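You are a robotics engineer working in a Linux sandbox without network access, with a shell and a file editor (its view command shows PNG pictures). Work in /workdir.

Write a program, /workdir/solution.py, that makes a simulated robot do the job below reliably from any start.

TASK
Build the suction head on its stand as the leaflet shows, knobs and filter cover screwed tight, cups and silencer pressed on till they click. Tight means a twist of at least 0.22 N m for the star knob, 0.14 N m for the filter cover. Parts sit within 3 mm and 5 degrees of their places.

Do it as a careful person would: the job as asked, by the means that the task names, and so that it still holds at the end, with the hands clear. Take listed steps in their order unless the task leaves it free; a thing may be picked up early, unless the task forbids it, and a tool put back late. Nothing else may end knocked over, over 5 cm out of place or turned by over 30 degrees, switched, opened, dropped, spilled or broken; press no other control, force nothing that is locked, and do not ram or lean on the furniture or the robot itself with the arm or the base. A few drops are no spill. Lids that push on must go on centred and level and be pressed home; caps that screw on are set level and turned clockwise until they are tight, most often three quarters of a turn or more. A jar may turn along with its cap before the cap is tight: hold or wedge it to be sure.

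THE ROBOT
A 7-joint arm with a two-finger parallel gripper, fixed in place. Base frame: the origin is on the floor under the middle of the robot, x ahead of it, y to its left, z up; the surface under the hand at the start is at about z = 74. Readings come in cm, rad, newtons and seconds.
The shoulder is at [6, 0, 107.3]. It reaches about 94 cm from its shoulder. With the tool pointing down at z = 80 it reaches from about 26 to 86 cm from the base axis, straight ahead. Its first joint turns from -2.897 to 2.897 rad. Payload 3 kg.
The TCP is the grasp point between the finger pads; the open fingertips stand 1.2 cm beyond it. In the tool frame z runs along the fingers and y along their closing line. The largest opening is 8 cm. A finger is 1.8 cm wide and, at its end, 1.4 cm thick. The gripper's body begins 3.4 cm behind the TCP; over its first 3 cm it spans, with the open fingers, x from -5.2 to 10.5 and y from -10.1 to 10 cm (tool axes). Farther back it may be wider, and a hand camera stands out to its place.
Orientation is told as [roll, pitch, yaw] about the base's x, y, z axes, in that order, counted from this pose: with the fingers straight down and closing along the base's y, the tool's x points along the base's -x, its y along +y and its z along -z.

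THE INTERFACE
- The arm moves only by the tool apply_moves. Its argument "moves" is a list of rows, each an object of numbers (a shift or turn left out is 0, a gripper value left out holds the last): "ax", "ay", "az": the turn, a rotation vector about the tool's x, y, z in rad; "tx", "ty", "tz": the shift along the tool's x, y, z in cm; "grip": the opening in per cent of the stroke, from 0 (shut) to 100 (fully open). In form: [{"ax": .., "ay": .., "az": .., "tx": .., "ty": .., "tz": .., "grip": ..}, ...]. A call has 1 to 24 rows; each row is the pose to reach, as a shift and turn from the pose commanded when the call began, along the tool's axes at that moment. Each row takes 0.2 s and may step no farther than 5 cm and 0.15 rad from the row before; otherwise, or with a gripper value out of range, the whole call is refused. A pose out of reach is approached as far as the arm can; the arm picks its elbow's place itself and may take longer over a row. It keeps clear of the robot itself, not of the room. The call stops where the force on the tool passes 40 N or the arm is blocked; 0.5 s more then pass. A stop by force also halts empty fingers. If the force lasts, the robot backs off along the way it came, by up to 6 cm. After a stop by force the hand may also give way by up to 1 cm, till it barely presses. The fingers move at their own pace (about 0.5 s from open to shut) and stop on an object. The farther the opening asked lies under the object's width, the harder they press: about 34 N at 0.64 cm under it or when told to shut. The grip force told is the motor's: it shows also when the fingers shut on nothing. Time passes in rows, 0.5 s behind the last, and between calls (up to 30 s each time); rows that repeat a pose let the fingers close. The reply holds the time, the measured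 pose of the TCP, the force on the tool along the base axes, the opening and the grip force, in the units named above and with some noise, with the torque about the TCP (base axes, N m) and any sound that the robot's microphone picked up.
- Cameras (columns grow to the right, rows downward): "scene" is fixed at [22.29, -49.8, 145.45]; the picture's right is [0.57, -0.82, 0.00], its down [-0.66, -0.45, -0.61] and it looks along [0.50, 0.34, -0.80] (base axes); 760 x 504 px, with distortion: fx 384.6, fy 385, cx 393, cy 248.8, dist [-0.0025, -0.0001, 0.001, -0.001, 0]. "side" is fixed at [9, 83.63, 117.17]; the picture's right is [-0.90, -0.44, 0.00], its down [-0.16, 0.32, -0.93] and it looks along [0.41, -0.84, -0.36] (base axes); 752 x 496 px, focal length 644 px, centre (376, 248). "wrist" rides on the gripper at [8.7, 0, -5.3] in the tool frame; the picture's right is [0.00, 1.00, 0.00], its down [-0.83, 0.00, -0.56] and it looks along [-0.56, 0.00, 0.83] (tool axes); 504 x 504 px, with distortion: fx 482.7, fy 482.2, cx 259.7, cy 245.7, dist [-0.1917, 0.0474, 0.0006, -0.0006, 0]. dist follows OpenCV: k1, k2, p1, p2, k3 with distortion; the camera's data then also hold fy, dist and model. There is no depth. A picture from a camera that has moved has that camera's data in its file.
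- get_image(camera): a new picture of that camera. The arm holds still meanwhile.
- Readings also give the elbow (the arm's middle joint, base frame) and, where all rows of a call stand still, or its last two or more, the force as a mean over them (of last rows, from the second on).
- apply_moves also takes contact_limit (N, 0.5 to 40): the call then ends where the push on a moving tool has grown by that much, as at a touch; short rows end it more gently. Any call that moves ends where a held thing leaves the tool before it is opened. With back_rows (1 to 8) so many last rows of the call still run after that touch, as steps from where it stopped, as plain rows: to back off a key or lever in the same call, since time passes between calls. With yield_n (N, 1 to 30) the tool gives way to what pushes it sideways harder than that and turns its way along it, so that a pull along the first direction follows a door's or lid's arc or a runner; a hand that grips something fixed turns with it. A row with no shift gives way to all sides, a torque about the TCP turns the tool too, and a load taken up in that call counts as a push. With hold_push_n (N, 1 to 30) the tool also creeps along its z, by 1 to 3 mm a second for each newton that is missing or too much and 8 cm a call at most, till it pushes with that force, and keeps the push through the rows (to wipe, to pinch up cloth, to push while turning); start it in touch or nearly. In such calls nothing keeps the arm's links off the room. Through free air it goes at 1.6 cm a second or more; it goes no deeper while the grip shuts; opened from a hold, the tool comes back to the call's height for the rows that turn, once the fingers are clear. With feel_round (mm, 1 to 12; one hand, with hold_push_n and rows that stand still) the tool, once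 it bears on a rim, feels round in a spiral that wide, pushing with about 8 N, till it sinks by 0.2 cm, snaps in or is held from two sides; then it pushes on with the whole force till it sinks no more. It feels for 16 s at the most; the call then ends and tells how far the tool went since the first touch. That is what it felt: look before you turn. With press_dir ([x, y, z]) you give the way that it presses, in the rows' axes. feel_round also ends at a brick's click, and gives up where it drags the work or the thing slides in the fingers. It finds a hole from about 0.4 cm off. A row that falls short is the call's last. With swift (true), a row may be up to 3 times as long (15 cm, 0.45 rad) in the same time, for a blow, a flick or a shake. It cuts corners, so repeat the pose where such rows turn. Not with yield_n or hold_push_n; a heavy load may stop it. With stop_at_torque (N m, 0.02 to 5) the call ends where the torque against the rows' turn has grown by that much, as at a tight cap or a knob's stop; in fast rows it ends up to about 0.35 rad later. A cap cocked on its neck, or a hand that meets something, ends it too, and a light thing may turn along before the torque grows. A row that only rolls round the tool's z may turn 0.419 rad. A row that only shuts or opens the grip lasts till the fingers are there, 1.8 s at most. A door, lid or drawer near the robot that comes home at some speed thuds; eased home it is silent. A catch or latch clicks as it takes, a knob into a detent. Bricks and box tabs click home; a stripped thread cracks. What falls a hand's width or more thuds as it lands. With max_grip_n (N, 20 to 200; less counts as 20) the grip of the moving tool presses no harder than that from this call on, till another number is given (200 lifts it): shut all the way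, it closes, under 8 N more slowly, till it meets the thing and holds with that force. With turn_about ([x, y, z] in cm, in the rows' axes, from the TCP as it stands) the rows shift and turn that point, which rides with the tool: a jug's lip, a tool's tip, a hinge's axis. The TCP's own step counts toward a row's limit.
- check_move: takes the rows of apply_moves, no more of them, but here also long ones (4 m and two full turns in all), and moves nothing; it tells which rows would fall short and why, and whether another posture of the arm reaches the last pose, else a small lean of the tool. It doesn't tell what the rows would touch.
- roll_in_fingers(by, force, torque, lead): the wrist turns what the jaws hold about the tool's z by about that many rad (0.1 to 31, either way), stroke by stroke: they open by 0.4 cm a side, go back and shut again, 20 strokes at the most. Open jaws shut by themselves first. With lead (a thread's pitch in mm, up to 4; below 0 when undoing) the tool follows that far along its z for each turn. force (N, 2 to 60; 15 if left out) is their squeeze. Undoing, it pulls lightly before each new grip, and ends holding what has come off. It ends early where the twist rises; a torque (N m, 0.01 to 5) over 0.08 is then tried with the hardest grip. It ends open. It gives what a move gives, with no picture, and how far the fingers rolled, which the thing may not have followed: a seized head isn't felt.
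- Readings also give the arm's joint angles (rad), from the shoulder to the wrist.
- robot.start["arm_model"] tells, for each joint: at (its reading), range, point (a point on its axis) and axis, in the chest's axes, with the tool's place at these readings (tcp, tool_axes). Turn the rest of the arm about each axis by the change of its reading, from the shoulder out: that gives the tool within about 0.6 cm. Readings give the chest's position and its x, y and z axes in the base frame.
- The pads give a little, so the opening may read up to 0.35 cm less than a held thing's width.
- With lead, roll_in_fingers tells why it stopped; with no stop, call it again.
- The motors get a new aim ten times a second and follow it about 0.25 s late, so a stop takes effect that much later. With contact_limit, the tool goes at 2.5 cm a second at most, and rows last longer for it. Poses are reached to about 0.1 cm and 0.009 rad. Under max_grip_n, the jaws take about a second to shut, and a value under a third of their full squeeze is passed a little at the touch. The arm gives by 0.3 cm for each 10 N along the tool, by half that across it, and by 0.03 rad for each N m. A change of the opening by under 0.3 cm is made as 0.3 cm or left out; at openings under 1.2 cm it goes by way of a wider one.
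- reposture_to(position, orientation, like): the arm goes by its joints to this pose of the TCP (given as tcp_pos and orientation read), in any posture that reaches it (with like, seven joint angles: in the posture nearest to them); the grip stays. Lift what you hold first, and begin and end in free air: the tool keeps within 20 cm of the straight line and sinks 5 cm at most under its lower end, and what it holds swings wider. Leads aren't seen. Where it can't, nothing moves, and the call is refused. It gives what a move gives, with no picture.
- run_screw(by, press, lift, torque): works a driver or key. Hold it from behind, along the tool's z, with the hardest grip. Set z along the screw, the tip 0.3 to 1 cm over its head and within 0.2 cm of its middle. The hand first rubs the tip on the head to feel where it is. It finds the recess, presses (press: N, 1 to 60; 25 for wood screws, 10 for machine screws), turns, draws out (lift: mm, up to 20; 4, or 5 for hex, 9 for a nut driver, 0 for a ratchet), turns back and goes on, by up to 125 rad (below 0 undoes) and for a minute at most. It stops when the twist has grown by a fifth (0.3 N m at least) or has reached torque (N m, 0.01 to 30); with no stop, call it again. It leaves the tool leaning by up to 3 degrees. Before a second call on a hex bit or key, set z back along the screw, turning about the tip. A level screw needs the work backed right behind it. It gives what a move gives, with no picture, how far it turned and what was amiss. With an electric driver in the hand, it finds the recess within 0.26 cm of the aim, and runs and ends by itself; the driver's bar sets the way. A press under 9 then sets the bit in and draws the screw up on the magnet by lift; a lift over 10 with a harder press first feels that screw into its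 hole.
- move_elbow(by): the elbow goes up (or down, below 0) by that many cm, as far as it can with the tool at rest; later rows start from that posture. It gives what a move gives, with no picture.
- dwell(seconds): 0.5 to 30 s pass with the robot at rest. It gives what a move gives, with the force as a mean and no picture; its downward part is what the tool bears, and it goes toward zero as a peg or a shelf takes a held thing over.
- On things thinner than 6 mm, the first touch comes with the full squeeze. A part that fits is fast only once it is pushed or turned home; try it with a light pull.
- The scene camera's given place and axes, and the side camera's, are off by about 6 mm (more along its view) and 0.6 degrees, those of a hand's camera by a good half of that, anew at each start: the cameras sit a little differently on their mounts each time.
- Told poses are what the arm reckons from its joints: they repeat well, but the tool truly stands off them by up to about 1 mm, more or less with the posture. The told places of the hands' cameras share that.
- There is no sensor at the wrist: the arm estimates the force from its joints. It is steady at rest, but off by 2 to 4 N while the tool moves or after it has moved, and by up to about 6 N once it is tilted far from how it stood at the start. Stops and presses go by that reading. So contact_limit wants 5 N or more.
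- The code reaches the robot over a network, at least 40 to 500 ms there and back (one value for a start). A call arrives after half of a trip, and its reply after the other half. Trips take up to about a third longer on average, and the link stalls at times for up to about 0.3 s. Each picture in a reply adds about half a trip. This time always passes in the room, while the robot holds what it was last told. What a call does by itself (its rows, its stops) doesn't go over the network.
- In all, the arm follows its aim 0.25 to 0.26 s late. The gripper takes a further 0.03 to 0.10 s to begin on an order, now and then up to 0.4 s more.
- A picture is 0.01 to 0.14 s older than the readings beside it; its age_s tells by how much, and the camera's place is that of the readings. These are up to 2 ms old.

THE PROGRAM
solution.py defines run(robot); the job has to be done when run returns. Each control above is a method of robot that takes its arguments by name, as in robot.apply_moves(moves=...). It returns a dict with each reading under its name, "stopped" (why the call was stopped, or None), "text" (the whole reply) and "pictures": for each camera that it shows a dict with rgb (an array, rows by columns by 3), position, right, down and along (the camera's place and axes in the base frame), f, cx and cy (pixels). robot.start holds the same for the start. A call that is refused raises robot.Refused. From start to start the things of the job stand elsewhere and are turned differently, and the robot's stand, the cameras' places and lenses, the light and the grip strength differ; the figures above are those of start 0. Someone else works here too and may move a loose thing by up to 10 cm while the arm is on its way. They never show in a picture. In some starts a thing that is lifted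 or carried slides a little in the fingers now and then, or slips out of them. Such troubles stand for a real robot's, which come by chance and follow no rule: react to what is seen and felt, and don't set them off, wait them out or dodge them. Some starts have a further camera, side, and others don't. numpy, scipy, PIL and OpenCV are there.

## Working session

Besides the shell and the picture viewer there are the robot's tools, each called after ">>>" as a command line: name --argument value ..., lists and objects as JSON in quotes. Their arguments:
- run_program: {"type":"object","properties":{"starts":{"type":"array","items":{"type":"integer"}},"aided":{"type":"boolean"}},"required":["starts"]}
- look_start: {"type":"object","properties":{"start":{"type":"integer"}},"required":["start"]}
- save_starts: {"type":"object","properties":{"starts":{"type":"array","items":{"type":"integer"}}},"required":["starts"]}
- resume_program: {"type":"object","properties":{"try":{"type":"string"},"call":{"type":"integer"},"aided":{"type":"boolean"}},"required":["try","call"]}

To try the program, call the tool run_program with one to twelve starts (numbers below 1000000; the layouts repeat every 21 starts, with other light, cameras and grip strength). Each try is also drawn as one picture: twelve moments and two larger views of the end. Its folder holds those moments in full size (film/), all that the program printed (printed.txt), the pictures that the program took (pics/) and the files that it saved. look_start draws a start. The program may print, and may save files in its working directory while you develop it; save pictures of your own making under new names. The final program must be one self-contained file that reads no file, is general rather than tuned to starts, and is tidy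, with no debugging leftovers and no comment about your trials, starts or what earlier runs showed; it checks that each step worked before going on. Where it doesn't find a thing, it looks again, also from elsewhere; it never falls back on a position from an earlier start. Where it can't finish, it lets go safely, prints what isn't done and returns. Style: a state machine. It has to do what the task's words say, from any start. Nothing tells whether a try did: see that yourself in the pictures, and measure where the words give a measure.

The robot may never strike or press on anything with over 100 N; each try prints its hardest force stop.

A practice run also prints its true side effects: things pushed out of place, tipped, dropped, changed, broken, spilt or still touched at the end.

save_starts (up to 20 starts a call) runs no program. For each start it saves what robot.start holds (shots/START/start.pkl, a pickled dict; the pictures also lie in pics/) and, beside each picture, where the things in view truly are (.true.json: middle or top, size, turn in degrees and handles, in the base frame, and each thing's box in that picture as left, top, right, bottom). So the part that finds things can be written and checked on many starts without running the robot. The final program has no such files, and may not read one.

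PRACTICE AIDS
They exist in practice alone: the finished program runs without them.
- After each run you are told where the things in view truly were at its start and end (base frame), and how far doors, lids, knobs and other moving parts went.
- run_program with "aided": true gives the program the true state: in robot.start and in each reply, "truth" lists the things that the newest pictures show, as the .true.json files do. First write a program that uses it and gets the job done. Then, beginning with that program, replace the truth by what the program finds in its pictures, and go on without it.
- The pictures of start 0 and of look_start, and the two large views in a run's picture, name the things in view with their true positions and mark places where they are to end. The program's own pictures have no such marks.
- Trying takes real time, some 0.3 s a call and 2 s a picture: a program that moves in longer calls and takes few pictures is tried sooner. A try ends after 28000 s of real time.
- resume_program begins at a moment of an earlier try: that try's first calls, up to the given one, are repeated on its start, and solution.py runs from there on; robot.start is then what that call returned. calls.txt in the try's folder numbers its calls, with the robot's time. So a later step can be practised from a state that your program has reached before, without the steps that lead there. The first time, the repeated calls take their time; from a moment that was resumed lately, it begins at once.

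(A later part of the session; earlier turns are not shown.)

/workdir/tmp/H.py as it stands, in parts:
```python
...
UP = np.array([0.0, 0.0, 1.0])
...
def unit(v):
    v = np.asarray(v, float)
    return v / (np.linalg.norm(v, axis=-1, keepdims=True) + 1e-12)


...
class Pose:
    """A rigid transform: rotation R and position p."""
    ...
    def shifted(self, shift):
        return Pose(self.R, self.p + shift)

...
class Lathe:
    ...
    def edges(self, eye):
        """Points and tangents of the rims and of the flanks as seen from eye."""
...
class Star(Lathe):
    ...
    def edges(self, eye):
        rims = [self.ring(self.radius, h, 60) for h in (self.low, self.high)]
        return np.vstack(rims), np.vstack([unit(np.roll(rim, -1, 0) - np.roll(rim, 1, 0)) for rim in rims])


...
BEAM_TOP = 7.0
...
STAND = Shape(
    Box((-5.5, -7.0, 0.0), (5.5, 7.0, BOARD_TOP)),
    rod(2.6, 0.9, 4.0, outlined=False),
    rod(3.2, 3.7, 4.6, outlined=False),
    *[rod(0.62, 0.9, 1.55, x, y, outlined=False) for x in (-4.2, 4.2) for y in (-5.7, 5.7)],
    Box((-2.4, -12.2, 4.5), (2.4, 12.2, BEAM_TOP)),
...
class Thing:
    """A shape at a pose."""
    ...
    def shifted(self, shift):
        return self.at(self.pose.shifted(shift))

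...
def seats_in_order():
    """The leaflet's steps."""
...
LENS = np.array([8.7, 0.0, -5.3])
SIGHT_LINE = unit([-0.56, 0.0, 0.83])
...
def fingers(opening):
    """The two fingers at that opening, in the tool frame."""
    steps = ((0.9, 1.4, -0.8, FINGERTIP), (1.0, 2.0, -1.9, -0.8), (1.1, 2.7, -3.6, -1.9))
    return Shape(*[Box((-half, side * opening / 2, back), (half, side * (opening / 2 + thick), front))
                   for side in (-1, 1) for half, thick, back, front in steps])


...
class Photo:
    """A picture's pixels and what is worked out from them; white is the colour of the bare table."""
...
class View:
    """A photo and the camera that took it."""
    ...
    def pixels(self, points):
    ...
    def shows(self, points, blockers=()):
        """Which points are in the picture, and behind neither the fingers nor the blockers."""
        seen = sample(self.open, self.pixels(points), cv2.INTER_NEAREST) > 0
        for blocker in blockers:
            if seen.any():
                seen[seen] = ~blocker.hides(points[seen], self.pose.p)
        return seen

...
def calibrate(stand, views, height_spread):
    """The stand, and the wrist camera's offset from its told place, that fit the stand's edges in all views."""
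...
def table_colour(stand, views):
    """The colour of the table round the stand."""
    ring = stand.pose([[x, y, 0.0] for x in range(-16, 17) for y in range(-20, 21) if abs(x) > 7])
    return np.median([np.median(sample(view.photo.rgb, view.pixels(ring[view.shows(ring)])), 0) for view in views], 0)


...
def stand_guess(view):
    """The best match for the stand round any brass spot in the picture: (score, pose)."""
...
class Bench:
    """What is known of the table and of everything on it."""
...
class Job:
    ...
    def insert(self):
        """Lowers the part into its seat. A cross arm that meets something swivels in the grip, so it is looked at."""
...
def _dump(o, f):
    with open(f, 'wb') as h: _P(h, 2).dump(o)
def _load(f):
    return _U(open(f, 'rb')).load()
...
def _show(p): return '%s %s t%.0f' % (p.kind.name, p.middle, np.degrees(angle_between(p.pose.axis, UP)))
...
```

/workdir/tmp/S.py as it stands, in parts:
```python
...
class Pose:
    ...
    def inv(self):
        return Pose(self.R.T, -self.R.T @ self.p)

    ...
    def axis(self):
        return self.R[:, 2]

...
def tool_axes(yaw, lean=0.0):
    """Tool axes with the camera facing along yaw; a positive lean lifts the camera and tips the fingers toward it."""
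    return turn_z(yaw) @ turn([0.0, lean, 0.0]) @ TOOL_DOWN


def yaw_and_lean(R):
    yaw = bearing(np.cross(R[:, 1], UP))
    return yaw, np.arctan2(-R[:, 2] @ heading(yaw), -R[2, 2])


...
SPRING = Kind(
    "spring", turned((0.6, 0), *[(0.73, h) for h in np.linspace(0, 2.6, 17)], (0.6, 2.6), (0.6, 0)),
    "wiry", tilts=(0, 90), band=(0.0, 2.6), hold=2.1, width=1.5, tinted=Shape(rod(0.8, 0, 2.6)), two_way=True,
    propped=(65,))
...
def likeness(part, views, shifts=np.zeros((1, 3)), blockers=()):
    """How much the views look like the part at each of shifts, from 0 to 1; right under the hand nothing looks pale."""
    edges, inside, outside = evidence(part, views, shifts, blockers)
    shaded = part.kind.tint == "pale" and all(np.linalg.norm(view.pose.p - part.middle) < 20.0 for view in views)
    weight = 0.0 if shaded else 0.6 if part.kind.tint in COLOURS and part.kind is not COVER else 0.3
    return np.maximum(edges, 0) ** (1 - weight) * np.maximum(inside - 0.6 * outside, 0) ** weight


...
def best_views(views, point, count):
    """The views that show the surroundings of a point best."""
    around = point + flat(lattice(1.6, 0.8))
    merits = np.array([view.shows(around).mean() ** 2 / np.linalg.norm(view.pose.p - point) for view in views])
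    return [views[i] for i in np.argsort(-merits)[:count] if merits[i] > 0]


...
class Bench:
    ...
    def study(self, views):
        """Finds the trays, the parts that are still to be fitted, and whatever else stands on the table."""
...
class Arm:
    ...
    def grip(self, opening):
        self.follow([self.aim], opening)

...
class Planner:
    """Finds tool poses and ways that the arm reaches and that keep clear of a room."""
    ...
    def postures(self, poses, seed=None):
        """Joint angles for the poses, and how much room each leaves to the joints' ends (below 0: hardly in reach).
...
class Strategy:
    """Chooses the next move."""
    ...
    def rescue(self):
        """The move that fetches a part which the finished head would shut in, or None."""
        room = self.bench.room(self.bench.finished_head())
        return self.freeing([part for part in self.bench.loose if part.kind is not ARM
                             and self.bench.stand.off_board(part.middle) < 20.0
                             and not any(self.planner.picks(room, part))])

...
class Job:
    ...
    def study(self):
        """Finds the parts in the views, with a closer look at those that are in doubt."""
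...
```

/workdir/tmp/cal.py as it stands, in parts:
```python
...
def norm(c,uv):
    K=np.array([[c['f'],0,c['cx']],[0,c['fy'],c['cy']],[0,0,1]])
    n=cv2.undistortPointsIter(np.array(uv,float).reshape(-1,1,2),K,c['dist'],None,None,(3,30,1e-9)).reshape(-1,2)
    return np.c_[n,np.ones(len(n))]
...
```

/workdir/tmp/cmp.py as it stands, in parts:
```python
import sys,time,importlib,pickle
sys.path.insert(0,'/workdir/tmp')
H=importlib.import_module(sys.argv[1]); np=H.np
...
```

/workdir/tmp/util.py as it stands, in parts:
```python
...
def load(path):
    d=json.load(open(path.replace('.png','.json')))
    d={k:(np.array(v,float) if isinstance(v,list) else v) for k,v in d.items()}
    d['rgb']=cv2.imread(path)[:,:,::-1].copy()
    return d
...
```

View /workdir/runs/028_start105/film.png

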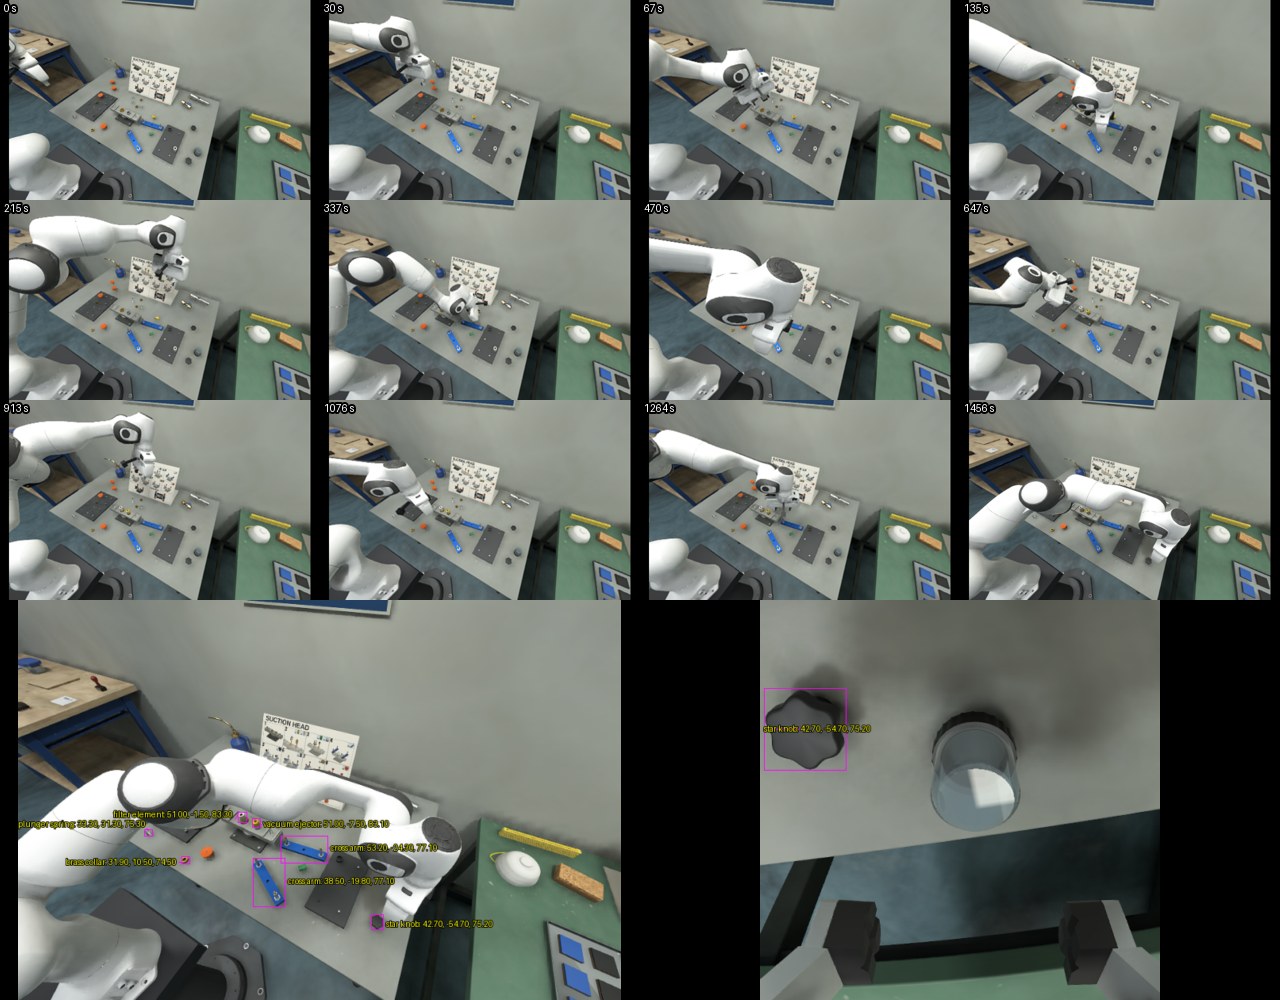

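```bash
cd /workdir; ls runs/028_start103 runs/028_start103/pics | head -30; head -5 runs/028_start103/calls.txt; cat runs/028_start103/pics/005_wrist.json 2>/dev/null | head -40; cat tmp/L.sh tmp/R.sh; ls tmp/*.py | tr '\n' ' '
```

```text
runs/028_start103:
calls.txt
film
film.png
pics
printed.txt
solution.py

runs/028_start103/pics:
000_scene.json
000_scene.png
000_side.json
000_side.png
000_wrist.json
000_wrist.png
002_scene.json
002_scene.png
003_side.json
003_side.png
005_wrist.json
005_wrist.png
008_wrist.json
008_wrist.png
010_wrist.json
010_wrist.png
013_wrist.json
013_wrist.png
015_wrist.json
015_wrist.png
018_wrist.json
1 1.0 s apply_moves
2 1.4 s get_image
3 2.2 s get_image
4 6.0 s apply_moves
5 6.4 s get_image
{"position": [35.97, 36.34, 114.63], "right": [-0.7718, 0.6359, 0.0011], "down": [0.6082, 0.7377, 0.2931], "along": [0.1856, 0.2268, -0.9561], "f": 482.7, "cx": 259.7, "cy": 245.7, "fy": 482.2, "dist": [-0.1917, 0.0474, 0.0006, -0.0006, 0], "model": "radial", "age_s": 0.036}#!/bin/bash
# L.sh run from to : compact log
awk -v a=$2 -v b=$3 '$1>=a && $1<=b' /workdir/runs/$1/log.txt | sed 's/      \. apply//; s/hold_push_n/hp/; s/stop_at_torque/st/; s/contact_limit/cl/; s/the force on the tool changed by as much as was asked/TOUCH/; s/the torque grew by the amount asked/TORQUE/' | { if [ -z "$4" ]; then sed 's/ q \[[^]]*\]//'; else cat; fi; } | sed 's/  */ /g' | cut -d' ' -f1,2,4- | cut -c1-220
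#!/bin/bash
for d in /workdir/runs/$1_*; do echo "== $(basename $d) $(tail -1 $d/log.txt | sed 's/  */ /g') feel $(grep -c 'feel_round' $d/log.txt) $(grep CHOOSE $d/log.txt | tail -1 | sed 's/.*cpu/cpu/')"; grep -E '!!!' $d/log.txt | sed 's/  */ /g' | cut -c1-150; done
tmp/D.py tmp/H.py tmp/HD.py tmp/H_old.py tmp/J.py tmp/S.py tmp/cal.py tmp/cmp.py tmp/dev.py tmp/e1.py tmp/ed.py tmp/geo.py tmp/geo1.py tmp/geo2.py tmp/kin1.py tmp/mem.py tmp/mem2.py tmp/sheet.py tmp/t1.py tmp/t10.py tmp/t11.py tmp/t12.py tmp/t13.py tmp/t14.py tmp/t15.py tmp/t16.py tmp/t17.py tmp/t18.py tmp/t19.py tmp/t2.py tmp/t20.py tmp/t21.py tmp/t22.py tmp/t23.py tmp/t24.py tmp/t25.py tmp/t26.py tmp/t27.py tmp/t3.py tmp/t4.py tmp/t5.py tmp/t6.py tmp/t7.py tmp/t8.py tmp/t9.py tmp/tri.py tmp/u1.py tmp/u2.py tmp/u3.py tmp/u4.py tmp/u5.py tmp/u6.py tmp/u7.py tmp/util.py tmp/v1.py tmp/v2.py tmp/v3.py tmp/v4.py tmp/w1.py tmp/w2.py tmp/w3.py tmp/w4.py tmp/w5.py tmp/w6.py tmp/x1.py tmp/x2.py tmp/x3.py tmp/x4.py tmp/x5.py tmp/x6.py 
```

```bash
cd /workdir; ls shots | tr '\n' ' '; python3 - <<'E'
import json,glob
for s in range(21):
    fs=glob.glob(f'shots/{s}/pics/*scene.true.json')
    if not fs: print(s,'none'); continue
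    t=json.load(open(fs[0]))
    if s==0: print(json.dumps(t)[:600])
    t=t if isinstance(t,list) else t.get('things',t)
    print(s,[ (x['name'][:5],x.get('centre') or x.get('middle')) for x in t if 'arm' in x['name'] or 'filter' in x['name']])
E
```

```text
0 1 10 11 12 13 14 15 16 17 18 19 2 20 21 22 23 24 25 26 27 28 29 3 30 31 32 33 34 35 36 37 38 39 4 5 6 7 8 9 {"time_s": 0.0, "things": [{"name": "cross arm", "centre": [53.2, -24.3, 77.1], "size": [3.0, 16.4, 6.2], "yaw": -172.0, "tilt": 0, "foot_top_z": [74.0, 80.2], "box": [337, 275, 413, 326]}, {"name": "plunger spring", "centre": [68.1, 3.4, 75.3], "size": [1.5, 1.5, 2.6], "yaw": -61.0, "tilt": 0, "foot_top_z": [74.0, 76.6], "box": [317, 199, 325, 210]}, {"name": "brass collar", "centre": [62.1, -4.6, 74.5], "size": [2.2, 2.2, 1.0], "yaw": 174.0, "tilt": 0, "foot_top_z": [74.0, 75.0], "box": [326, 230, 335, 240]}, {"name": "plunger spring", "centre": [63.3, -8.4, 75.3], "size": [1.5, 1.5, 2.6], "
0 [('cross', [53.2, -24.3, 77.1]), ('cross', [38.5, -19.8, 77.1]), ('filte', [45.0, -45.4, 76.5])]
1 [('cross', [44.5, 28.4, 77.1]), ('cross', [60.7, 34.7, 77.1]), ('filte', [49.2, 16.2, 75.5])]
2 [('cross', [38.0, 35.4, 77.1]), ('cross', [50.7, 22.0, 77.1]), ('filte', [68.7, 11.7, 76.5])]
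3 [('cross', [52.3, 31.4, 77.1]), ('cross', [62.5, 29.8, 77.1]), ('filte', [53.0, 6.2, 75.5])]
4 [('cross', [59.4, 31.2, 77.1]), ('cross', [58.3, 19.4, 77.1]), ('filte', [65.3, 44.0, 75.5])]
5 [('cross', [47.1, 23.3, 77.1]), ('cross', [54.2, 51.3, 77.1]), ('filte', [62.7, 11.3, 74.9])]
6 [('cross', [49.4, 25.3, 77.1]), ('cross', [72.4, 31.9, 77.1]), ('filte', [63.1, 36.2, 75.5])]
7 [('cross', [41.7, 13.9, 77.1]), ('cross', [49.5, -3.8, 77.1]), ('filte', [60.6, -15.3, 75.5])]
8 [('cross', [60.2, 34.1, 77.1]), ('cross', [37.0, 31.1, 77.1]), ('filte', [46.3, 23.1, 75.5])]
9 [('cross', [48.0, 62.5, 77.1]), ('cross', [50.6, 38.9, 77.1]), ('filte', [62.1, 65.4, 75.5])]
10 [('cross', [51.2, -6.3, 77.1]), ('cross', [71.9, -17.3, 77.1]), ('filte', [57.2, 8.9, 75.5])]
11 [('cross', [84.4, 13.1, 77.1]), ('cross', [68.2, 5.4, 77.1]), ('filte', [88.2, -5.1, 75.5])]
12 [('cross', [41.6, 23.1, 77.1]), ('cross', [47.8, 6.6, 77.1]), ('filte', [59.1, -31.1, 75.5])]
13 [('cross', [59.2, -40.0, 77.1]), ('cross', [43.3, -4.4, 77.1]), ('filte', [47.3, -12.7, 75.5])]
14 [('cross', [57.4, 13.5, 77.1]), ('cross', [44.3, 1.5, 77.1]), ('filte', [31.2, 9.8, 75.5])]
15 [('cross', [44.5, 25.0, 77.1]), ('cross', [87.1, 20.4, 77.1]), ('filte', [56.2, 28.6, 75.5])]
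16 [('cross', [60.3, 20.7, 77.1]), ('cross', [65.6, 17.8, 77.1]), ('filte', [66.1, -4.1, 75.5])]
17 [('cross', [27.7, 25.9, 77.1]), ('cross', [40.3, -20.4, 77.1]), ('filte', [31.3, 9.8, 75.5])]
18 [('cross', [76.0, 12.9, 77.1]), ('cross', [79.1, -16.2, 77.1]), ('filte', [87.8, 2.9, 76.5])]
19 [('cross', [72.1, 4.3, 77.1]), ('cross', [54.4, 3.7, 77.1]), ('filte', [30.3, 36.3, 75.5])]
20 [('cross', [54.5, -19.2, 77.1]), ('cross', [68.3, -34.3, 77.1]), ('filte', [48.9, -31.6, 75.5])]
```

```bash
cd /workdir; cat > tmp/P.py <<'E'
"""offline views from a run's pics"""
import sys,json,glob,re,os
sys.path.insert(0,'/workdir/tmp')
import H
from H import *
from PIL import Image
CAM=Pose(np.stack([[0,1,0],unit([-0.83,0,-0.56]),SIGHT_LINE],1),LENS)
def pic(run,n):
    f='/workdir/runs/%s/pics/%03d_wrist'%(run,n)
    d=json.load(open(f+'.json')); d['rgb']=np.array(Image.open(f+'.png').convert('RGB')); return d
def nums(run): return sorted(int(os.path.basename(f).split('_')[0]) for f in glob.glob('/workdir/runs/%s/pics/*_wrist.png'%run))
def view(run,n,mount=Pose(),white=None,width=8.0):
    p=pic(run,n); v=View(p); tool=v.told@CAM.inv
    v=View(p,mount,white,Thing(fingers(width),tool)); v.n=n; v.tool=tool; return v
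def listing(run,a=0,b=9999):
    for n in nums(run):
        if a<=n<=b:
            d=json.load(open('/workdir/runs/%s/pics/%03d_wrist.json'%(run,n))); print(n,'%.0f'%d['position'][2],end=' | ')
    print()
def first_bench(run,upto):
    ns=[n for n in nums(run) if 0<n<=upto]
    g=view(run,ns[0]); score,pose=stand_guess(g); assert score>0.36
    views=[view(run,n) for n in ns[1:]]; stand=Thing(STAND,pose)
    for spread in (0.4,0.4,0.01):
        near=[v for v in views if v.shows(stand.pose([[0,0,BEAM_TOP]]))[0]]
        if spread<.1: stand=stand.shifted(UP*(74.0-stand.pose.p[2]))
        stand,mount=calibrate(stand,near,spread); white=table_colour(stand,near)
        for v in views: v.pose,v.photo=v.told@mount,Photo(v.photo.rgb,white)
    return Bench(stand,views,seats_in_order()),views,mount,white
def draw(v,things,name=None,zoom=1):
    im=cv2.resize(v.photo.rgb,None,fx=zoom,fy=zoom,interpolation=cv2.INTER_CUBIC)
    for t in things:
        for u in v.pixels(t.edges(v.pose.p)[0]): cv2.circle(im,tuple(int(round(c)) for c in (u+.5)*zoom-.5),0 if zoom<2 else 1,(255,0,255),-1)
    if name: Image.fromarray(im).save(name)
    return im
def crops(views,point,things,name,half=60,zoom=3):
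    rows=[]
    for th in ([],things):
        row=[]
        for v in views:
            im=draw(v,th,None,zoom); u=(v.pixels(np.array(point,float))*zoom).astype(int); h=half*zoom
            im=cv2.copyMakeBorder(im,h,h,h,h,0); u=np.clip(u,0,504*zoom-1); c=im[u[1]:u[1]+2*h,u[0]:u[0]+2*h].copy()
            cv2.putText(c,str(getattr(v,'n','')),(4,16),0,.6,(255,255,0),2); row.append(c)
        rows.append(np.hstack(row))
    Image.fromarray(np.vstack(rows)).save(name)
E
python3 - <<'E'
import sys; sys.path.insert(0,'/workdir/tmp')
from P import *
for s in (102,103,104,105): print(s); listing('028_start%d'%s,0,150)
E
```

```text
102
0 114 | 5 115 | 8 114 | 10 115 | 12 115 | 15 115 | 17 115 | 19 115 | 22 115 | 24 115 | 27 115 | 29 115 | 31 114 | 34 112 | 36 111 | 38 112 | 41 114 | 43 114 | 46 114 | 48 114 | 51 107 | 53 98 | 56 104 | 58 107 | 61 98 | 76 92 | 78 92 | 81 95 | 83 95 | 86 95 | 88 95 | 92 92 | 108 92 | 111 90 | 121 94 | 130 94 | 132 89 | 142 92 | 
103
0 112 | 5 115 | 8 115 | 10 115 | 13 115 | 15 115 | 18 115 | 20 115 | 23 114 | 25 115 | 28 115 | 30 115 | 33 115 | 35 115 | 38 112 | 40 114 | 43 114 | 45 114 | 48 114 | 50 112 | 53 107 | 55 98 | 58 104 | 60 107 | 63 98 | 78 95 | 80 95 | 83 92 | 85 92 | 88 94 | 90 94 | 93 91 | 108 91 | 111 91 | 113 115 | 115 115 | 117 115 | 120 115 | 122 115 | 124 115 | 126 114 | 128 115 | 131 115 | 133 115 | 135 115 | 137 115 | 139 113 | 142 114 | 144 114 | 146 114 | 148 113 | 150 111 | 
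104
0 117 | 5 115 | 8 115 | 10 115 | 13 115 | 15 115 | 18 115 | 20 115 | 23 115 | 25 115 | 28 115 | 30 115 | 33 115 | 35 115 | 38 114 | 40 115 | 43 115 | 45 115 | 48 115 | 50 114 | 53 107 | 55 100 | 58 104 | 60 107 | 63 97 | 78 95 | 80 95 | 83 96 | 85 96 | 88 95 | 90 95 | 92 95 | 95 95 | 97 96 | 100 96 | 102 95 | 104 95 | 107 95 | 109 95 | 111 96 | 114 96 | 117 87 | 132 87 | 135 90 | 148 115 | 150 115 | 
105
0 114 | 5 115 | 8 115 | 10 115 | 13 115 | 15 115 | 18 115 | 20 115 | 23 115 | 25 115 | 28 115 | 30 115 | 33 115 | 35 115 | 38 114 | 40 115 | 43 115 | 45 115 | 48 115 | 50 114 | 53 107 | 55 100 | 58 104 | 60 107 | 63 97 | 78 95 | 80 95 | 83 90 | 96 115 | 98 115 | 100 115 | 102 115 | 105 115 | 107 115 | 109 115 | 111 115 | 114 115 | 116 115 | 118 115 | 120 115 | 122 114 | 125 115 | 127 115 | 129 115 | 131 115 | 133 114 | 136 107 | 138 100 | 140 104 | 142 107 | 145 98 | 149 95 | 
```

```bash
cd /workdir; cat > tmp/y1.py <<'E'
import sys; sys.path.insert(0,'/workdir/tmp')
from P import *
s=int(sys.argv[1]); run='028_start%d'%s
b,views,mount,white=first_bench(run,64)
truth=[t for c in ('scene','side','wrist') for f in glob.glob('/workdir/shots/%d/pics/*%s.true.json'%(s%21,c)) for t in json.load(open(f))['things']]
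def rep():
    for p in b.loose:
        T=[t for t in truth if p.kind.name.split()[-1] in t['name']]
        e=min([np.linalg.norm(p.middle-t['centre']) for t in T],default=-1)
        print('  ',H._show(p),'in stand',b.stand.pose.inv(p.middle),'err %.1f'%e,'like %.2f'%likeness(p,best_views(views,p.middle,4))[0])
    print('  doubts',np.array(b.doubts))
b.study(views); print(s,white,b.stand.pose.p); rep()
views+=[view(run,n,mount,white) for n in nums(run) if 70<n<=int(sys.argv[2])]
b.study(views); print('with close looks'); rep()
H._dump((b,views,mount,white),'/workdir/tmp/b%d.pk'%s)
E
python3 tmp/y1.py 102 88 > tmp/o102 & python3 tmp/y1.py 103 90 > tmp/o103; wait; cat tmp/o102 tmp/o103
```

```text
102 [128.  132.5 124.5] [60.03 26.21 74.  ]
   cup [33.32 63.26 75.34] t0 in stand [ 7.35 45.09  1.34] err 0.1 like 0.91
   cup [25.56 56.2  75.34] t0 in stand [-3.13 45.59  1.34] err 10.5 like 0.90
   cup [46.29 22.62 75.34] t0 in stand [-12.25   7.19   1.35] err 0.1 like 0.89
   cup [37.35 24.09 75.34] t0 in stand [-17.53  14.56   1.35] err 9.2 like 0.85
   cross arm [76.02 12.97 77.08] t0 in stand [  1.93 -20.67   3.08] err 0.1 like 0.85
   cross arm [ 79.04 -16.17  77.08] t0 in stand [-16.56 -43.39   3.08] err 0.1 like 0.85
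   collar [27.36 32.69 74.5 ] t0 in stand [-18.5  27.7   0.5] err 0.1 like 0.90
   collar [48.92 15.15 74.5 ] t0 in stand [-15.67   0.05   0.5 ] err 0.1 like 0.81
   ejector [51.79  9.63 76.09] t0 in stand [-17.56  -5.88   2.09] err 0.0 like 0.88
   collar [41.26 68.39 74.5 ] t0 in stand [16.58 43.09  0.5 ] err 0.1 like 0.87
   filter element [87.73  2.98 76.5 ] t0 in stand [  3.13 -36.01   2.5 ] err 0.1 like 0.79
   silencer [90.14 14.73 75.39] t64 in stand [ 13.15 -29.41   1.39] err -1.0 like 0.82
   collar [31.91 44.63 75.5 ] t0 in stand [-6.83 32.91  1.5 ] err 0.2 like 0.75
   star knob [91.01 -8.48 75.22] t0 in stand [ -2.66 -46.43   1.23] err 0.0 like 0.74
   star knob [65.32 15.24 75.23] t0 in stand [ -4.03 -11.49   1.23] err 0.1 like 0.50
   filter cover [64.41  4.57 76.13] t0 in stand [-12.22 -18.39   2.13] err -1.0 like 0.66
   spring [20.33 47.29 75.3 ] t0 in stand [-13.13  42.99   1.3 ] err 0.1 like 0.63
   spring [24.63 45.79 76.3 ] t0 in stand [-11.15  38.89   2.3 ] err 0.1 like 0.63
   spring [59.36 47.84 75.3 ] t0 in stand [14.83 15.76  1.3 ] err 0.1 like 0.54
   spring [56.63 34.57 74.72] t90 in stand [3.51 8.31 0.73] err 0.1 like 0.21
  doubts [[90.14 14.73 75.39]
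 [59.36 47.84 75.3 ]
 [56.63 34.57 74.72]]
with close looks
   cup [33.32 63.26 75.34] t0 in stand [ 7.35 45.09  1.34] err 0.1 like 0.91
   cup [25.56 56.2  75.34] t0 in stand [-3.13 45.59  1.34] err 10.5 like 0.90
   cup [46.29 22.62 75.34] t0 in stand [-12.25   7.19   1.35] err 0.1 like 0.89
   cross arm [76.03 12.98 77.08] t0 in stand [  1.94 -20.67   3.08] err 0.1 like 0.86
   cup [37.35 24.09 75.34] t0 in stand [-17.53  14.56   1.35] err 9.2 like 0.85
   cross arm [ 79.04 -16.17  77.08] t0 in stand [-16.56 -43.39   3.08] err 0.1 like 0.85
   collar [27.36 32.69 74.5 ] t0 in stand [-18.5  27.7   0.5] err 0.1 like 0.90
   collar [48.92 15.15 74.5 ] t0 in stand [-15.67   0.05   0.5 ] err 0.1 like 0.81
   ejector [51.79  9.63 76.09] t0 in stand [-17.56  -5.88   2.09] err 0.0 like 0.88
   collar [41.26 68.39 74.5 ] t0 in stand [16.58 43.09  0.5 ] err 0.1 like 0.87
   filter element [87.72  2.97 76.5 ] t0 in stand [  3.11 -36.01   2.5 ] err 0.1 like 0.76
   silencer [90.19 14.73 75.33] t66 in stand [ 13.19 -29.45   1.34] err -1.0 like 0.80
   collar [31.91 44.63 75.5 ] t0 in stand [-6.83 32.91  1.5 ] err 0.2 like 0.75
   star knob [91.01 -8.48 75.22] t0 in stand [ -2.66 -46.43   1.23] err 0.0 like 0.74
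   star knob [65.32 15.24 75.23] t0 in stand [ -4.03 -11.49   1.23] err 0.1 like 0.50
   filter cover [64.41  4.57 76.13] t0 in stand [-12.22 -18.39   2.13] err -1.0 like 0.66
   spring [59.34 47.85 75.3 ] t0 in stand [14.82 15.79  1.3 ] err 0.1 like 0.65
   spring [20.33 47.29 75.3 ] t0 in stand [-13.13  42.99   1.3 ] err 0.1 like 0.63
   spring [24.63 45.79 76.3 ] t0 in stand [-11.15  38.89   2.3 ] err 0.1 like 0.63
   spring [56.63 34.57 74.72] t90 in stand [3.51 8.31 0.73] err 0.1 like 0.22
  doubts [[90.19 14.73 75.33]
 [56.63 34.57 74.72]]
103 [151. 144. 129.] [42.48 43.94 74.  ]
   cup [21.75 55.62 76.34] t0 in stand [-6.38 22.93  2.34] err 0.1 like 0.91
   cup [16.13 70.97 76.34] t0 in stand [ 0.51 37.75  2.34] err 0.1 like 0.91
   cup [ 9.42 50.23 75.34] t0 in stand [-18.91  27.84   1.34] err 0.1 like 0.90
   cup [39.68 59.56 75.35] t0 in stand [ 9.07 13.03  1.35] err 18.5 like 0.89
   cross arm [54.52  3.75 77.08] t0 in stand [-19.93 -36.91   3.08] err 0.1 like 0.85
   cross arm [72.26  4.3  77.08] t0 in stand [ -7.   -49.08   3.08] err 0.2 like 0.84
   ejector [53.84 15.96 76.09] t0 in stand [-11.77 -27.81   2.09] err 0.2 like 0.90
   collar [37.53 79.96 74.5 ] t0 in stand [21.99 28.96  0.5 ] err 0.2 like 0.87
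   collar [27.99 78.08 74.5 ] t0 in stand [13.91 34.38  0.5 ] err 0.2 like 0.87
   silencer [44.8  14.69 75.18] t180 in stand [-19.06 -22.31   1.18] err -1.0 like 0.83
   collar [31.45 63.22 75.5 ] t0 in stand [ 5.85 21.44  1.5 ] err 0.1 like 0.87
   star knob [49.22 21.04 75.23] t0 in stand [-11.44 -20.95   1.23] err 0.1 like 0.80
   collar [31.23 52.35 74.51] t0 in stand [-2.   13.91  0.51] err 0.2 like 0.40
   filter cover [61.84 33.6  76.13] t0 in stand [  6.37 -21.     2.13] err -1.0 like 0.71
   spring [48.23 42.41 76.3 ] t0 in stand [ 2.98 -5.14  2.3 ] err 21.5 like 0.26
   spring [27.28 47.3  75.3 ] t0 in stand [-8.37 13.14  1.3 ] err 0.2 like 0.52
   filter element [30.33 36.43 75.5 ] t0 in stand [-13.9   3.3   1.5] err 0.1 like 0.63
   star knob [73.93 18.86 76.23] t0 in stand [  4.48 -39.97   2.23] err 0.1 like 0.63
   spring [11.27 81.49 75.3 ] t0 in stand [ 4.51 48.63  1.3 ] err 0.2 like 0.51
   spring [47.38 40.98 75.3 ] t0 in stand [ 1.37 -5.55  1.3 ] err 21.0 like 0.19
  doubts [[44.8  14.69 75.18]
 [11.27 81.49 75.3 ]
 [47.38 40.98 75.3 ]]
with close looks
   cup [21.75 55.62 76.34] t0 in stand [-6.38 22.93  2.34] err 0.1 like 0.91
   cup [16.14 70.96 76.35] t0 in stand [ 0.5  37.73  2.35] err 0.1 like 0.91
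   cup [ 9.42 50.23 75.34] t0 in stand [-18.91  27.84   1.34] err 0.1 like 0.90
   cup [39.68 59.56 75.35] t0 in stand [ 9.07 13.03  1.35] err 18.5 like 0.89
   cross arm [72.26  4.3  77.08] t0 in stand [ -7.   -49.08   3.08] err 0.2 like 0.84
   cross arm [54.55  3.77 77.08] t0 in stand [-19.89 -36.92   3.08] err 0.2 like 0.81
   ejector [53.88 15.99 76.1 ] t0 in stand [-11.72 -27.81   2.09] err 0.2 like 0.90
   silencer [44.85 14.68 75.18] t180 in stand [-19.03 -22.35   1.18] err -1.0 like 0.85
   collar [27.98 78.05 74.51] t0 in stand [13.89 34.37  0.51] err 0.2 like 0.88
   collar [31.45 63.22 75.5 ] t0 in stand [ 5.85 21.44  1.5 ] err 0.1 like 0.87
   collar [37.49 79.93 74.51] t0 in stand [21.94 28.97  0.51] err 0.1 like 0.86
   star knob [49.24 21.1  75.23] t0 in stand [-11.39 -20.92   1.23] err 0.2 like 0.79
   collar [31.23 52.35 74.51] t0 in stand [-2.   13.91  0.51] err 0.2 like 0.40
   filter cover [61.84 33.6  76.13] t0 in stand [  6.37 -21.     2.13] err -1.0 like 0.71
   spring [48.23 42.41 76.3 ] t0 in stand [ 2.98 -5.14  2.3 ] err 21.5 like 0.26
   spring [27.28 47.3  75.3 ] t0 in stand [-8.37 13.14  1.3 ] err 0.2 like 0.52
   spring [11.27 81.47 75.3 ] t0 in stand [ 4.5  48.61  1.3 ] err 0.2 like 0.64
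   filter element [30.33 36.43 75.5 ] t0 in stand [-13.9   3.3   1.5] err 0.1 like 0.63
   star knob [73.93 18.86 76.23] t0 in stand [  4.48 -39.97   2.23] err 0.1 like 0.63
   spring [32.07 81.49 75.3 ] t0 in stand [19.21 33.9   1.3 ] err 0.1 like 0.58
  doubts [[44.85 14.68 75.18]
 [32.07 81.49 75.3 ]]
```

```bash
cd /workdir; python3 - <<'E'
import sys; sys.path.insert(0,'/workdir/tmp')
from P import *
listing('028_start103',85,260)
ims=[pic('028_start103',n)['rgb'] for n in (93,108,111)]+[pic('028_start102',n)['rgb'] for n in (92,108,111)]
Image.fromarray(np.vstack([np.hstack(ims[:3]),np.hstack(ims[3:])])).save('tmp/a.png')
E
sed -n 88,114p runs/028_start103/calls.txt | tr '\n' ';'; cat tmp/t25.py
```

```text
85 92 | 88 94 | 90 94 | 93 91 | 108 91 | 111 91 | 113 115 | 115 115 | 117 115 | 120 115 | 122 115 | 124 115 | 126 114 | 128 115 | 131 115 | 133 115 | 135 115 | 137 115 | 139 113 | 142 114 | 144 114 | 146 114 | 148 113 | 150 111 | 153 107 | 155 98 | 157 105 | 159 107 | 161 98 | 165 95 | 167 95 | 169 92 | 172 92 | 174 94 | 176 94 | 179 91 | 182 115 | 184 115 | 186 115 | 188 115 | 190 115 | 193 115 | 195 115 | 197 115 | 199 115 | 201 115 | 203 115 | 205 115 | 207 113 | 210 114 | 212 115 | 214 115 | 216 114 | 218 112 | 220 107 | 222 98 | 225 105 | 227 107 | 229 98 | 233 95 | 235 95 | 237 96 | 239 96 | 241 92 | 243 92 | 246 94 | 248 94 | 251 91 | 253 115 | 255 115 | 257 115 | 259 115 | 
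88 258.8 s get_image;89 264.1 s apply_moves;90 264.5 s get_image;91 267.1 s apply_moves;92 267.6 s get_image;93 270.1 s apply_moves;94 270.5 s get_image;95 273.0 s apply_moves;96 273.5 s get_image;97 276.2 s apply_moves;98 276.7 s get_image;99 279.5 s apply_moves;100 280.0 s get_image;101 282.6 s apply_moves;102 283.0 s get_image;103 285.6 s apply_moves;104 286.1 s get_image;105 288.8 s apply_moves;106 289.2 s get_image;107 291.9 s apply_moves;108 292.3 s get_image;109 295.1 s apply_moves;110 295.5 s get_image;111 298.3 s apply_moves;112 298.7 s get_image;113 301.1 s apply_moves;114 301.5 s get_image;from D import *
import sys,os
cv2.setNumThreads(1)
K={k.name:k for k in KINDS}
def bench(i):
    C,tr,cl,table,lf,loose=pickle.load(open(f'/workdir/data/c{i}.pkl','rb')); c=pickle.load(open('/workdir/data/cal.pkl','rb'))[i]
    B=Bench.__new__(Bench); B.stand=Thing(STAND,Pose(*c['stand'])); B.seats=seats_in_order(); B.level=B.stand.pose.p[2]; B.plan=Plan(B.stand.pose); B.table=table
    B.leaflet=Thing(LEAFLET,Pose(*lf)); B.trays=[Thing(TRAYS[k],Pose(R,p)) for k,R,p in tr]; B.loose=[Part(K[n],Pose(R,p)) for n,R,p in loose]; B.clutter=cl
    return B
class A: pass
def sim(i):
    B=bench(i); a=A(); a.robot=A(); a.robot.start=raw(i)['start']; pl=Planner(a); S=Strategy(pl,B); out=[]; stat=np.zeros(3); t0=time.time()
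    def at(p): a.aim=p; a.joints=pl.postures([p])[0][0]
    def go(room,g,op,load=None):
        w=pl.route(room,g,op,load)
        if w is None: out.append('NOROUTE')
        elif load:
            P=np.array([a.aim.p]+[x.p for x in w]); d=np.linalg.norm(np.diff(P,axis=0),axis=1); stat[0]+=d.sum(); stat[1]+=d@(P[1:,2]-B.level); stat[2]+=1
        at(g)
    at(Pose(tool_axes(0),[45,0,107]))
    def do(m):
        if os.environ.get('V'): print('  ','%.0f'%(time.time()-t0),m.part.kind.name,B.stand.pose.inv(m.part.middle),'seat' if m.seat else B.stand.pose.inv(m.down.p),flush=True)
        if isinstance(m.grip,Drag):
            B.loose.remove(m.part); B.loose.append(m.part.shifted(m.grip.pull)); out.append('DRAG '+m.part.kind.name[:4]); return
        room=S.room_without(m.part); go(B.room(),m.grip.standoff,m.grip.opening); at(m.grip.standoff); h=m.grip.held; k=h.kind; B.loose.remove(m.part)
        L=yaw_and_lean(m.grip.tool.R)[1]
        if m.seat:
            rise=m.seat.entry-m.seat.rest+HOVER
            t=pl.fitting(room,h,B.seated(m.seat,m.seat.rest).pose,rise); go(room,t.shifted(rise*UP),k.width,h); m.seat.part=B.seated(m.seat,m.seat.home)
            if abs(L)>.01 or m.grip.opening<k.width+1.3: out.append('%s(%.2f>%.2f)'%(k.name[:4],L,lean_on(h)))
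        else:
            t=m.down; go(room,t.shifted(4*UP),k.width,h); p=h.placed(t)
            ax=UP if m.tilt==0 else unit(p.pose.axis*[1,1,0])*np.sin(np.radians(m.tilt))+UP*np.cos(np.radians(m.tilt))
            B.loose.append(resting(k,turn_onto(p.pose.axis,ax)@p.pose.R,p.middle,B.level)); at(t.back(STANDOFF))
            out.append('P %s %d>%d(%.2f>%.2f s%.2f)'%(k.name[:4],np.degrees(m.part.tilt),m.tilt,L,yaw_and_lean(t.R)[1],angle_between(p.pose.axis,ax)))
    for n,seat in enumerate(B.seats):
        if n==0:
            for _ in range(9):
                m=S.rescue()
                if not m: break
                out.append('resc'); do(m)
        for tries in range(6):
            m=S.toward(seat)
            if m is None: out.append(('NONE ' if any(p.kind is seat.kind for p in B.loose) else 'missing ')+seat.kind.name); break
            do(m)
            if seat.part: break
        else: out.append('LOOP')
        seat.part=seat.part or B.seated(seat,seat.home)
    print(i,'%.0fs'%(time.time()-t0),'lifts %d len %.0f height %.1f'%(stat[2],stat[0],stat[1]/stat[0]),' '.join(o for o in out if os.environ.get('A') or o[:2] in ('NO','LO','DR','mi')),flush=True)
if __name__=='__main__':
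    for i in map(int,sys.argv[1:]): sim(i)
```

View /workdir/tmp/a.png

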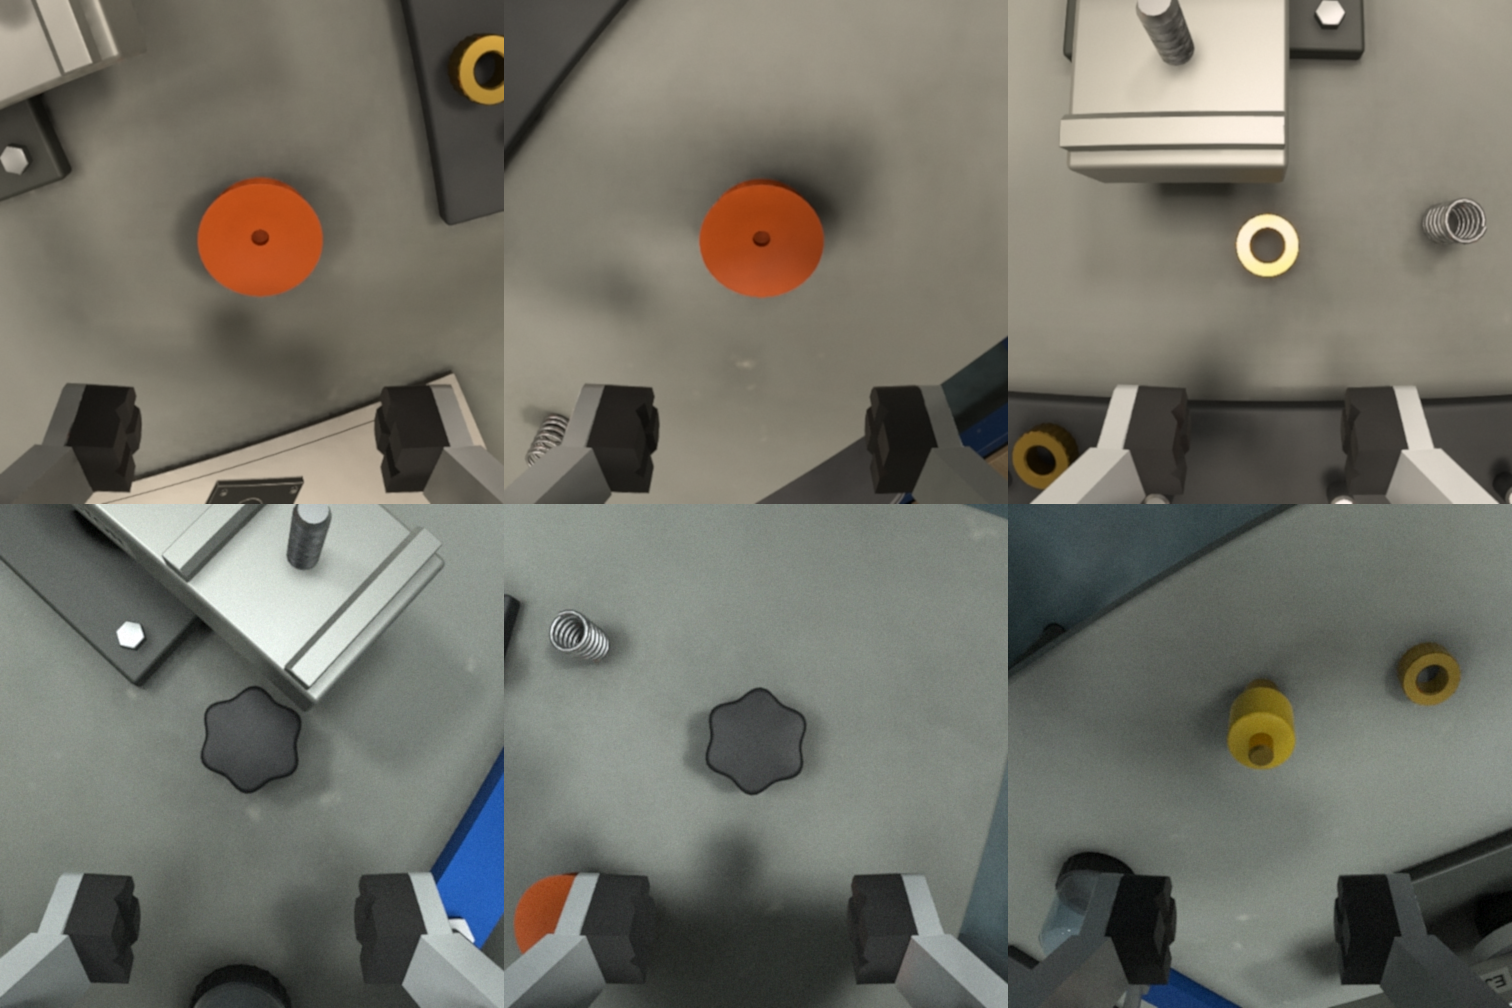

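```bash
cd /workdir; cat >> tmp/P.py <<'E'
class _A: pass
def planner(s):
    import pickle
    a=_A(); a.robot=_A(); a.robot.start=pickle.load(open('/workdir/shots/%d/start.pkl'%(s%21),'rb')); pl=Planner(a)
    def at(p): a.aim=p; a.joints=pl.postures([p])[0][0]
    pl.at=at; at(Pose(tool_axes(0),[45,0,107])); return pl
def say(m,b):
    if m is None: return print('NO MOVE')
    print('>>',H._show(m.part),'to','seat' if m.seat else 'DRAG %s'%m.grip.pull if isinstance(m.grip,Drag) else 'table %d'%m.tilt,'yaw/lean',np.array(yaw_and_lean(m.grip.tool.R)),'open',m.grip.opening,'slant %.2f'%m.grip.slant,'at',b.stand.pose.inv(m.part.middle),'tool',m.grip.tool.p,flush=True)
E
cat > tmp/y2.py <<'E'
import sys,time; sys.path.insert(0,'/workdir/tmp')
from P import *
b,views,mount,white=H._load('tmp/b102.pk'); pl=planner(102); S=Strategy(pl,b)
for i in range(4):
    t=time.time(); m=S.rescue(); say(m,b); print(time.time()-t)
    if not m: break
    b.loose.remove(m.part)
sp=[p for p in b.loose if p.kind is SPRING and p.tilt>1]
if sp:
    p=sp[0]; print('axis in stand',p.pose.axis@b.stand.pose.R)
    crops(best_views(views,p.middle,5),p.middle,[p],'tmp/a.png',50)
E
python3 tmp/y2.py > tmp/o102 & python3 tmp/y1.py 105 80; wait; cat tmp/o102; python3 - <<'E'
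import sys; sys.path.insert(0,'/workdir/tmp')
from P import *
listing('028_start105',140,400)
E
```

```text
105 [144. 144. 138.] [50.99 -4.02 74.  ]
   cup [56.78 28.47 76.34] t0 in stand [ 5.82 32.49  2.34] err 0.0 like 0.92
   cup [69.57 26.09 75.34] t0 in stand [18.61 30.09  1.34] err 0.1 like 0.90
   cup [37.    4.59 75.34] t0 in stand [-13.99   8.62   1.34] err 31.1 like 0.90
   cup [75.77 34.21 75.34] t0 in stand [24.82 38.2   1.34] err 10.2 like 0.88
   cross arm [ 38.57 -19.88  77.08] t0 in stand [-12.44 -15.84   3.08] err 0.1 like 0.81
   cross arm [ 53.24 -24.35  77.08] t0 in stand [  2.23 -20.34   3.08] err 0.1 like 0.80
   ejector [ 58.95 -22.8   76.08] t0 in stand [  7.94 -18.79   2.09] err 0.1 like 0.91
   collar [62.15 -4.59 74.49] t0 in stand [11.15 -0.58  0.5 ] err 0.0 like 0.90
   collar [69.81 -3.63 74.5 ] t0 in stand [18.82  0.37  0.5 ] err 0.0 like 0.90
   star knob [ 63.56 -51.28  75.22] t0 in stand [ 12.52 -47.27   1.23] err 0.1 like 0.80
   spring [33.29 31.22 75.3 ] t0 in stand [-17.67  35.26   1.3 ] err 0.1 like 0.79
   silencer [ 47.5  -27.31  74.9 ] t90 in stand [ -3.52 -23.29   0.9 ] err -1.0 like 0.81
   star knob [ 42.73 -54.79  75.23] t0 in stand [ -8.31 -50.76   1.23] err 0.1 like 0.79
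   filter element [ 45.03 -45.45  76.5 ] t0 in stand [ -6.01 -41.42   2.5 ] err 0.1 like 0.79
   collar [50.28 27.08 75.5 ] t0 in stand [-0.69 31.1   1.5 ] err 0.0 like 0.78
   spring [64.05  0.7  75.3 ] t0 in stand [13.06  4.71  1.3 ] err 0.0 like 0.78
   spring [63.32 -8.42 75.29] t0 in stand [12.32 -4.42  1.3 ] err 0.0 like 0.78
   filter cover [ 49.77 -58.16  76.12] t0 in stand [ -1.28 -54.14   2.13] err -1.0 like 0.77
   collar [31.87 10.47 74.5 ] t0 in stand [-19.11  14.51   0.5 ] err 0.0 like 0.74
   spring [68.06  3.32 75.3 ] t0 in stand [17.07  7.33  1.3 ] err 0.1 like 0.69
  doubts [[ 47.5  -27.31  74.9 ]]
with close looks
   cup [56.78 28.47 76.34] t0 in stand [ 5.82 32.49  2.34] err 0.0 like 0.92
   cup [69.57 26.09 75.34] t0 in stand [18.61 30.09  1.34] err 0.1 like 0.90
   cup [37.    4.59 75.34] t0 in stand [-13.99   8.62   1.34] err 31.1 like 0.90
   cup [75.77 34.21 75.34] t0 in stand [24.82 38.2   1.34] err 10.2 like 0.88
   cross arm [ 38.52 -19.81  77.08] t0 in stand [-12.49 -15.78   3.09] err 0.0 like 0.86
   cross arm [ 53.24 -24.36  77.08] t0 in stand [  2.23 -20.34   3.08] err 0.1 like 0.82
   collar [62.15 -4.59 74.49] t0 in stand [11.15 -0.58  0.5 ] err 0.0 like 0.90
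   collar [69.81 -3.63 74.5 ] t0 in stand [18.82  0.37  0.5 ] err 0.0 like 0.90
   ejector [ 58.95 -22.78  76.08] t0 in stand [  7.94 -18.77   2.09] err 0.1 like 0.90
   silencer [ 47.48 -27.3   74.9 ] t90 in stand [ -3.54 -23.28   0.9 ] err -1.0 like 0.82
   star knob [ 63.56 -51.28  75.22] t0 in stand [ 12.52 -47.27   1.23] err 0.1 like 0.80
   spring [33.29 31.22 75.3 ] t0 in stand [-17.67  35.26   1.3 ] err 0.1 like 0.79
   star knob [ 42.73 -54.79  75.23] t0 in stand [ -8.31 -50.76   1.23] err 0.1 like 0.79
   collar [50.28 27.08 75.5 ] t0 in stand [-0.69 31.1   1.5 ] err 0.0 like 0.78
   filter element [ 45.02 -45.45  76.5 ] t0 in stand [ -6.02 -41.42   2.5 ] err 0.1 like 0.78
   spring [64.05  0.7  75.3 ] t0 in stand [13.06  4.71  1.3 ] err 0.0 like 0.78
   spring [63.32 -8.42 75.29] t0 in stand [12.32 -4.42  1.3 ] err 0.0 like 0.78
   filter cover [ 49.77 -58.16  76.12] t0 in stand [ -1.28 -54.14   2.13] err -1.0 like 0.77
   collar [31.87 10.47 74.5 ] t0 in stand [-19.11  14.51   0.5 ] err 0.0 like 0.74
   spring [68.06  3.32 75.3 ] t0 in stand [17.07  7.33  1.3 ] err 0.1 like 0.69
  doubts [[ 47.48 -27.3   74.9 ]]
>> cross arm [76.03 12.98 77.08] t0 to table 0 yaw/lean [0.27 0.  ] open 2.4 slant 0.00 at [  1.94 -20.67   3.08] tool [79.7  18.34 78.3 ]
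9.773630857467651
>> star knob [65.32 15.24 75.23] t0 to table 0 yaw/lean [ 0.91 -0.53] open 4.9 slant 0.00 at [ -4.03 -11.49   1.23] tool [65.32 15.24 76.6 ]
6.027711391448975
>> spring [56.63 34.57 74.72] t90 to DRAG [-4.87  6.35  0.  ] yaw/lean [1.05 0.75] open 0.0 slant 0.38 at [3.51 8.31 0.73] tool [56.71 34.7  77.05]
6.67192268371582
NO MOVE
2.806612491607666
140 104 | 142 107 | 145 98 | 149 95 | 151 95 | 153 95 | 156 95 | 159 91 | 173 91 | 175 83 | 191 91 | 193 90 | 203 94 | 211 94 | 213 90 | 223 94 | 232 94 | 234 91 | 241 115 | 244 115 | 246 115 | 248 115 | 250 115 | 252 115 | 254 115 | 256 115 | 258 115 | 260 115 | 262 115 | 265 115 | 267 114 | 269 115 | 271 115 | 273 115 | 275 115 | 277 115 | 279 107 | 281 100 | 284 105 | 286 107 | 288 98 | 292 95 | 294 95 | 296 91 | 304 115 | 306 115 | 308 115 | 310 115 | 312 115 | 314 115 | 316 115 | 318 115 | 320 115 | 322 115 | 324 115 | 327 115 | 329 114 | 331 115 | 333 115 | 335 115 | 337 115 | 339 114 | 341 107 | 343 101 | 345 105 | 348 107 | 350 98 | 353 95 | 355 95 | 358 91 | 365 115 | 367 115 | 369 115 | 371 115 | 373 115 | 375 115 | 378 115 | 380 115 | 382 115 | 384 115 | 386 115 | 388 115 | 390 114 | 392 115 | 394 115 | 396 115 | 398 115 | 400 114 | 
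```

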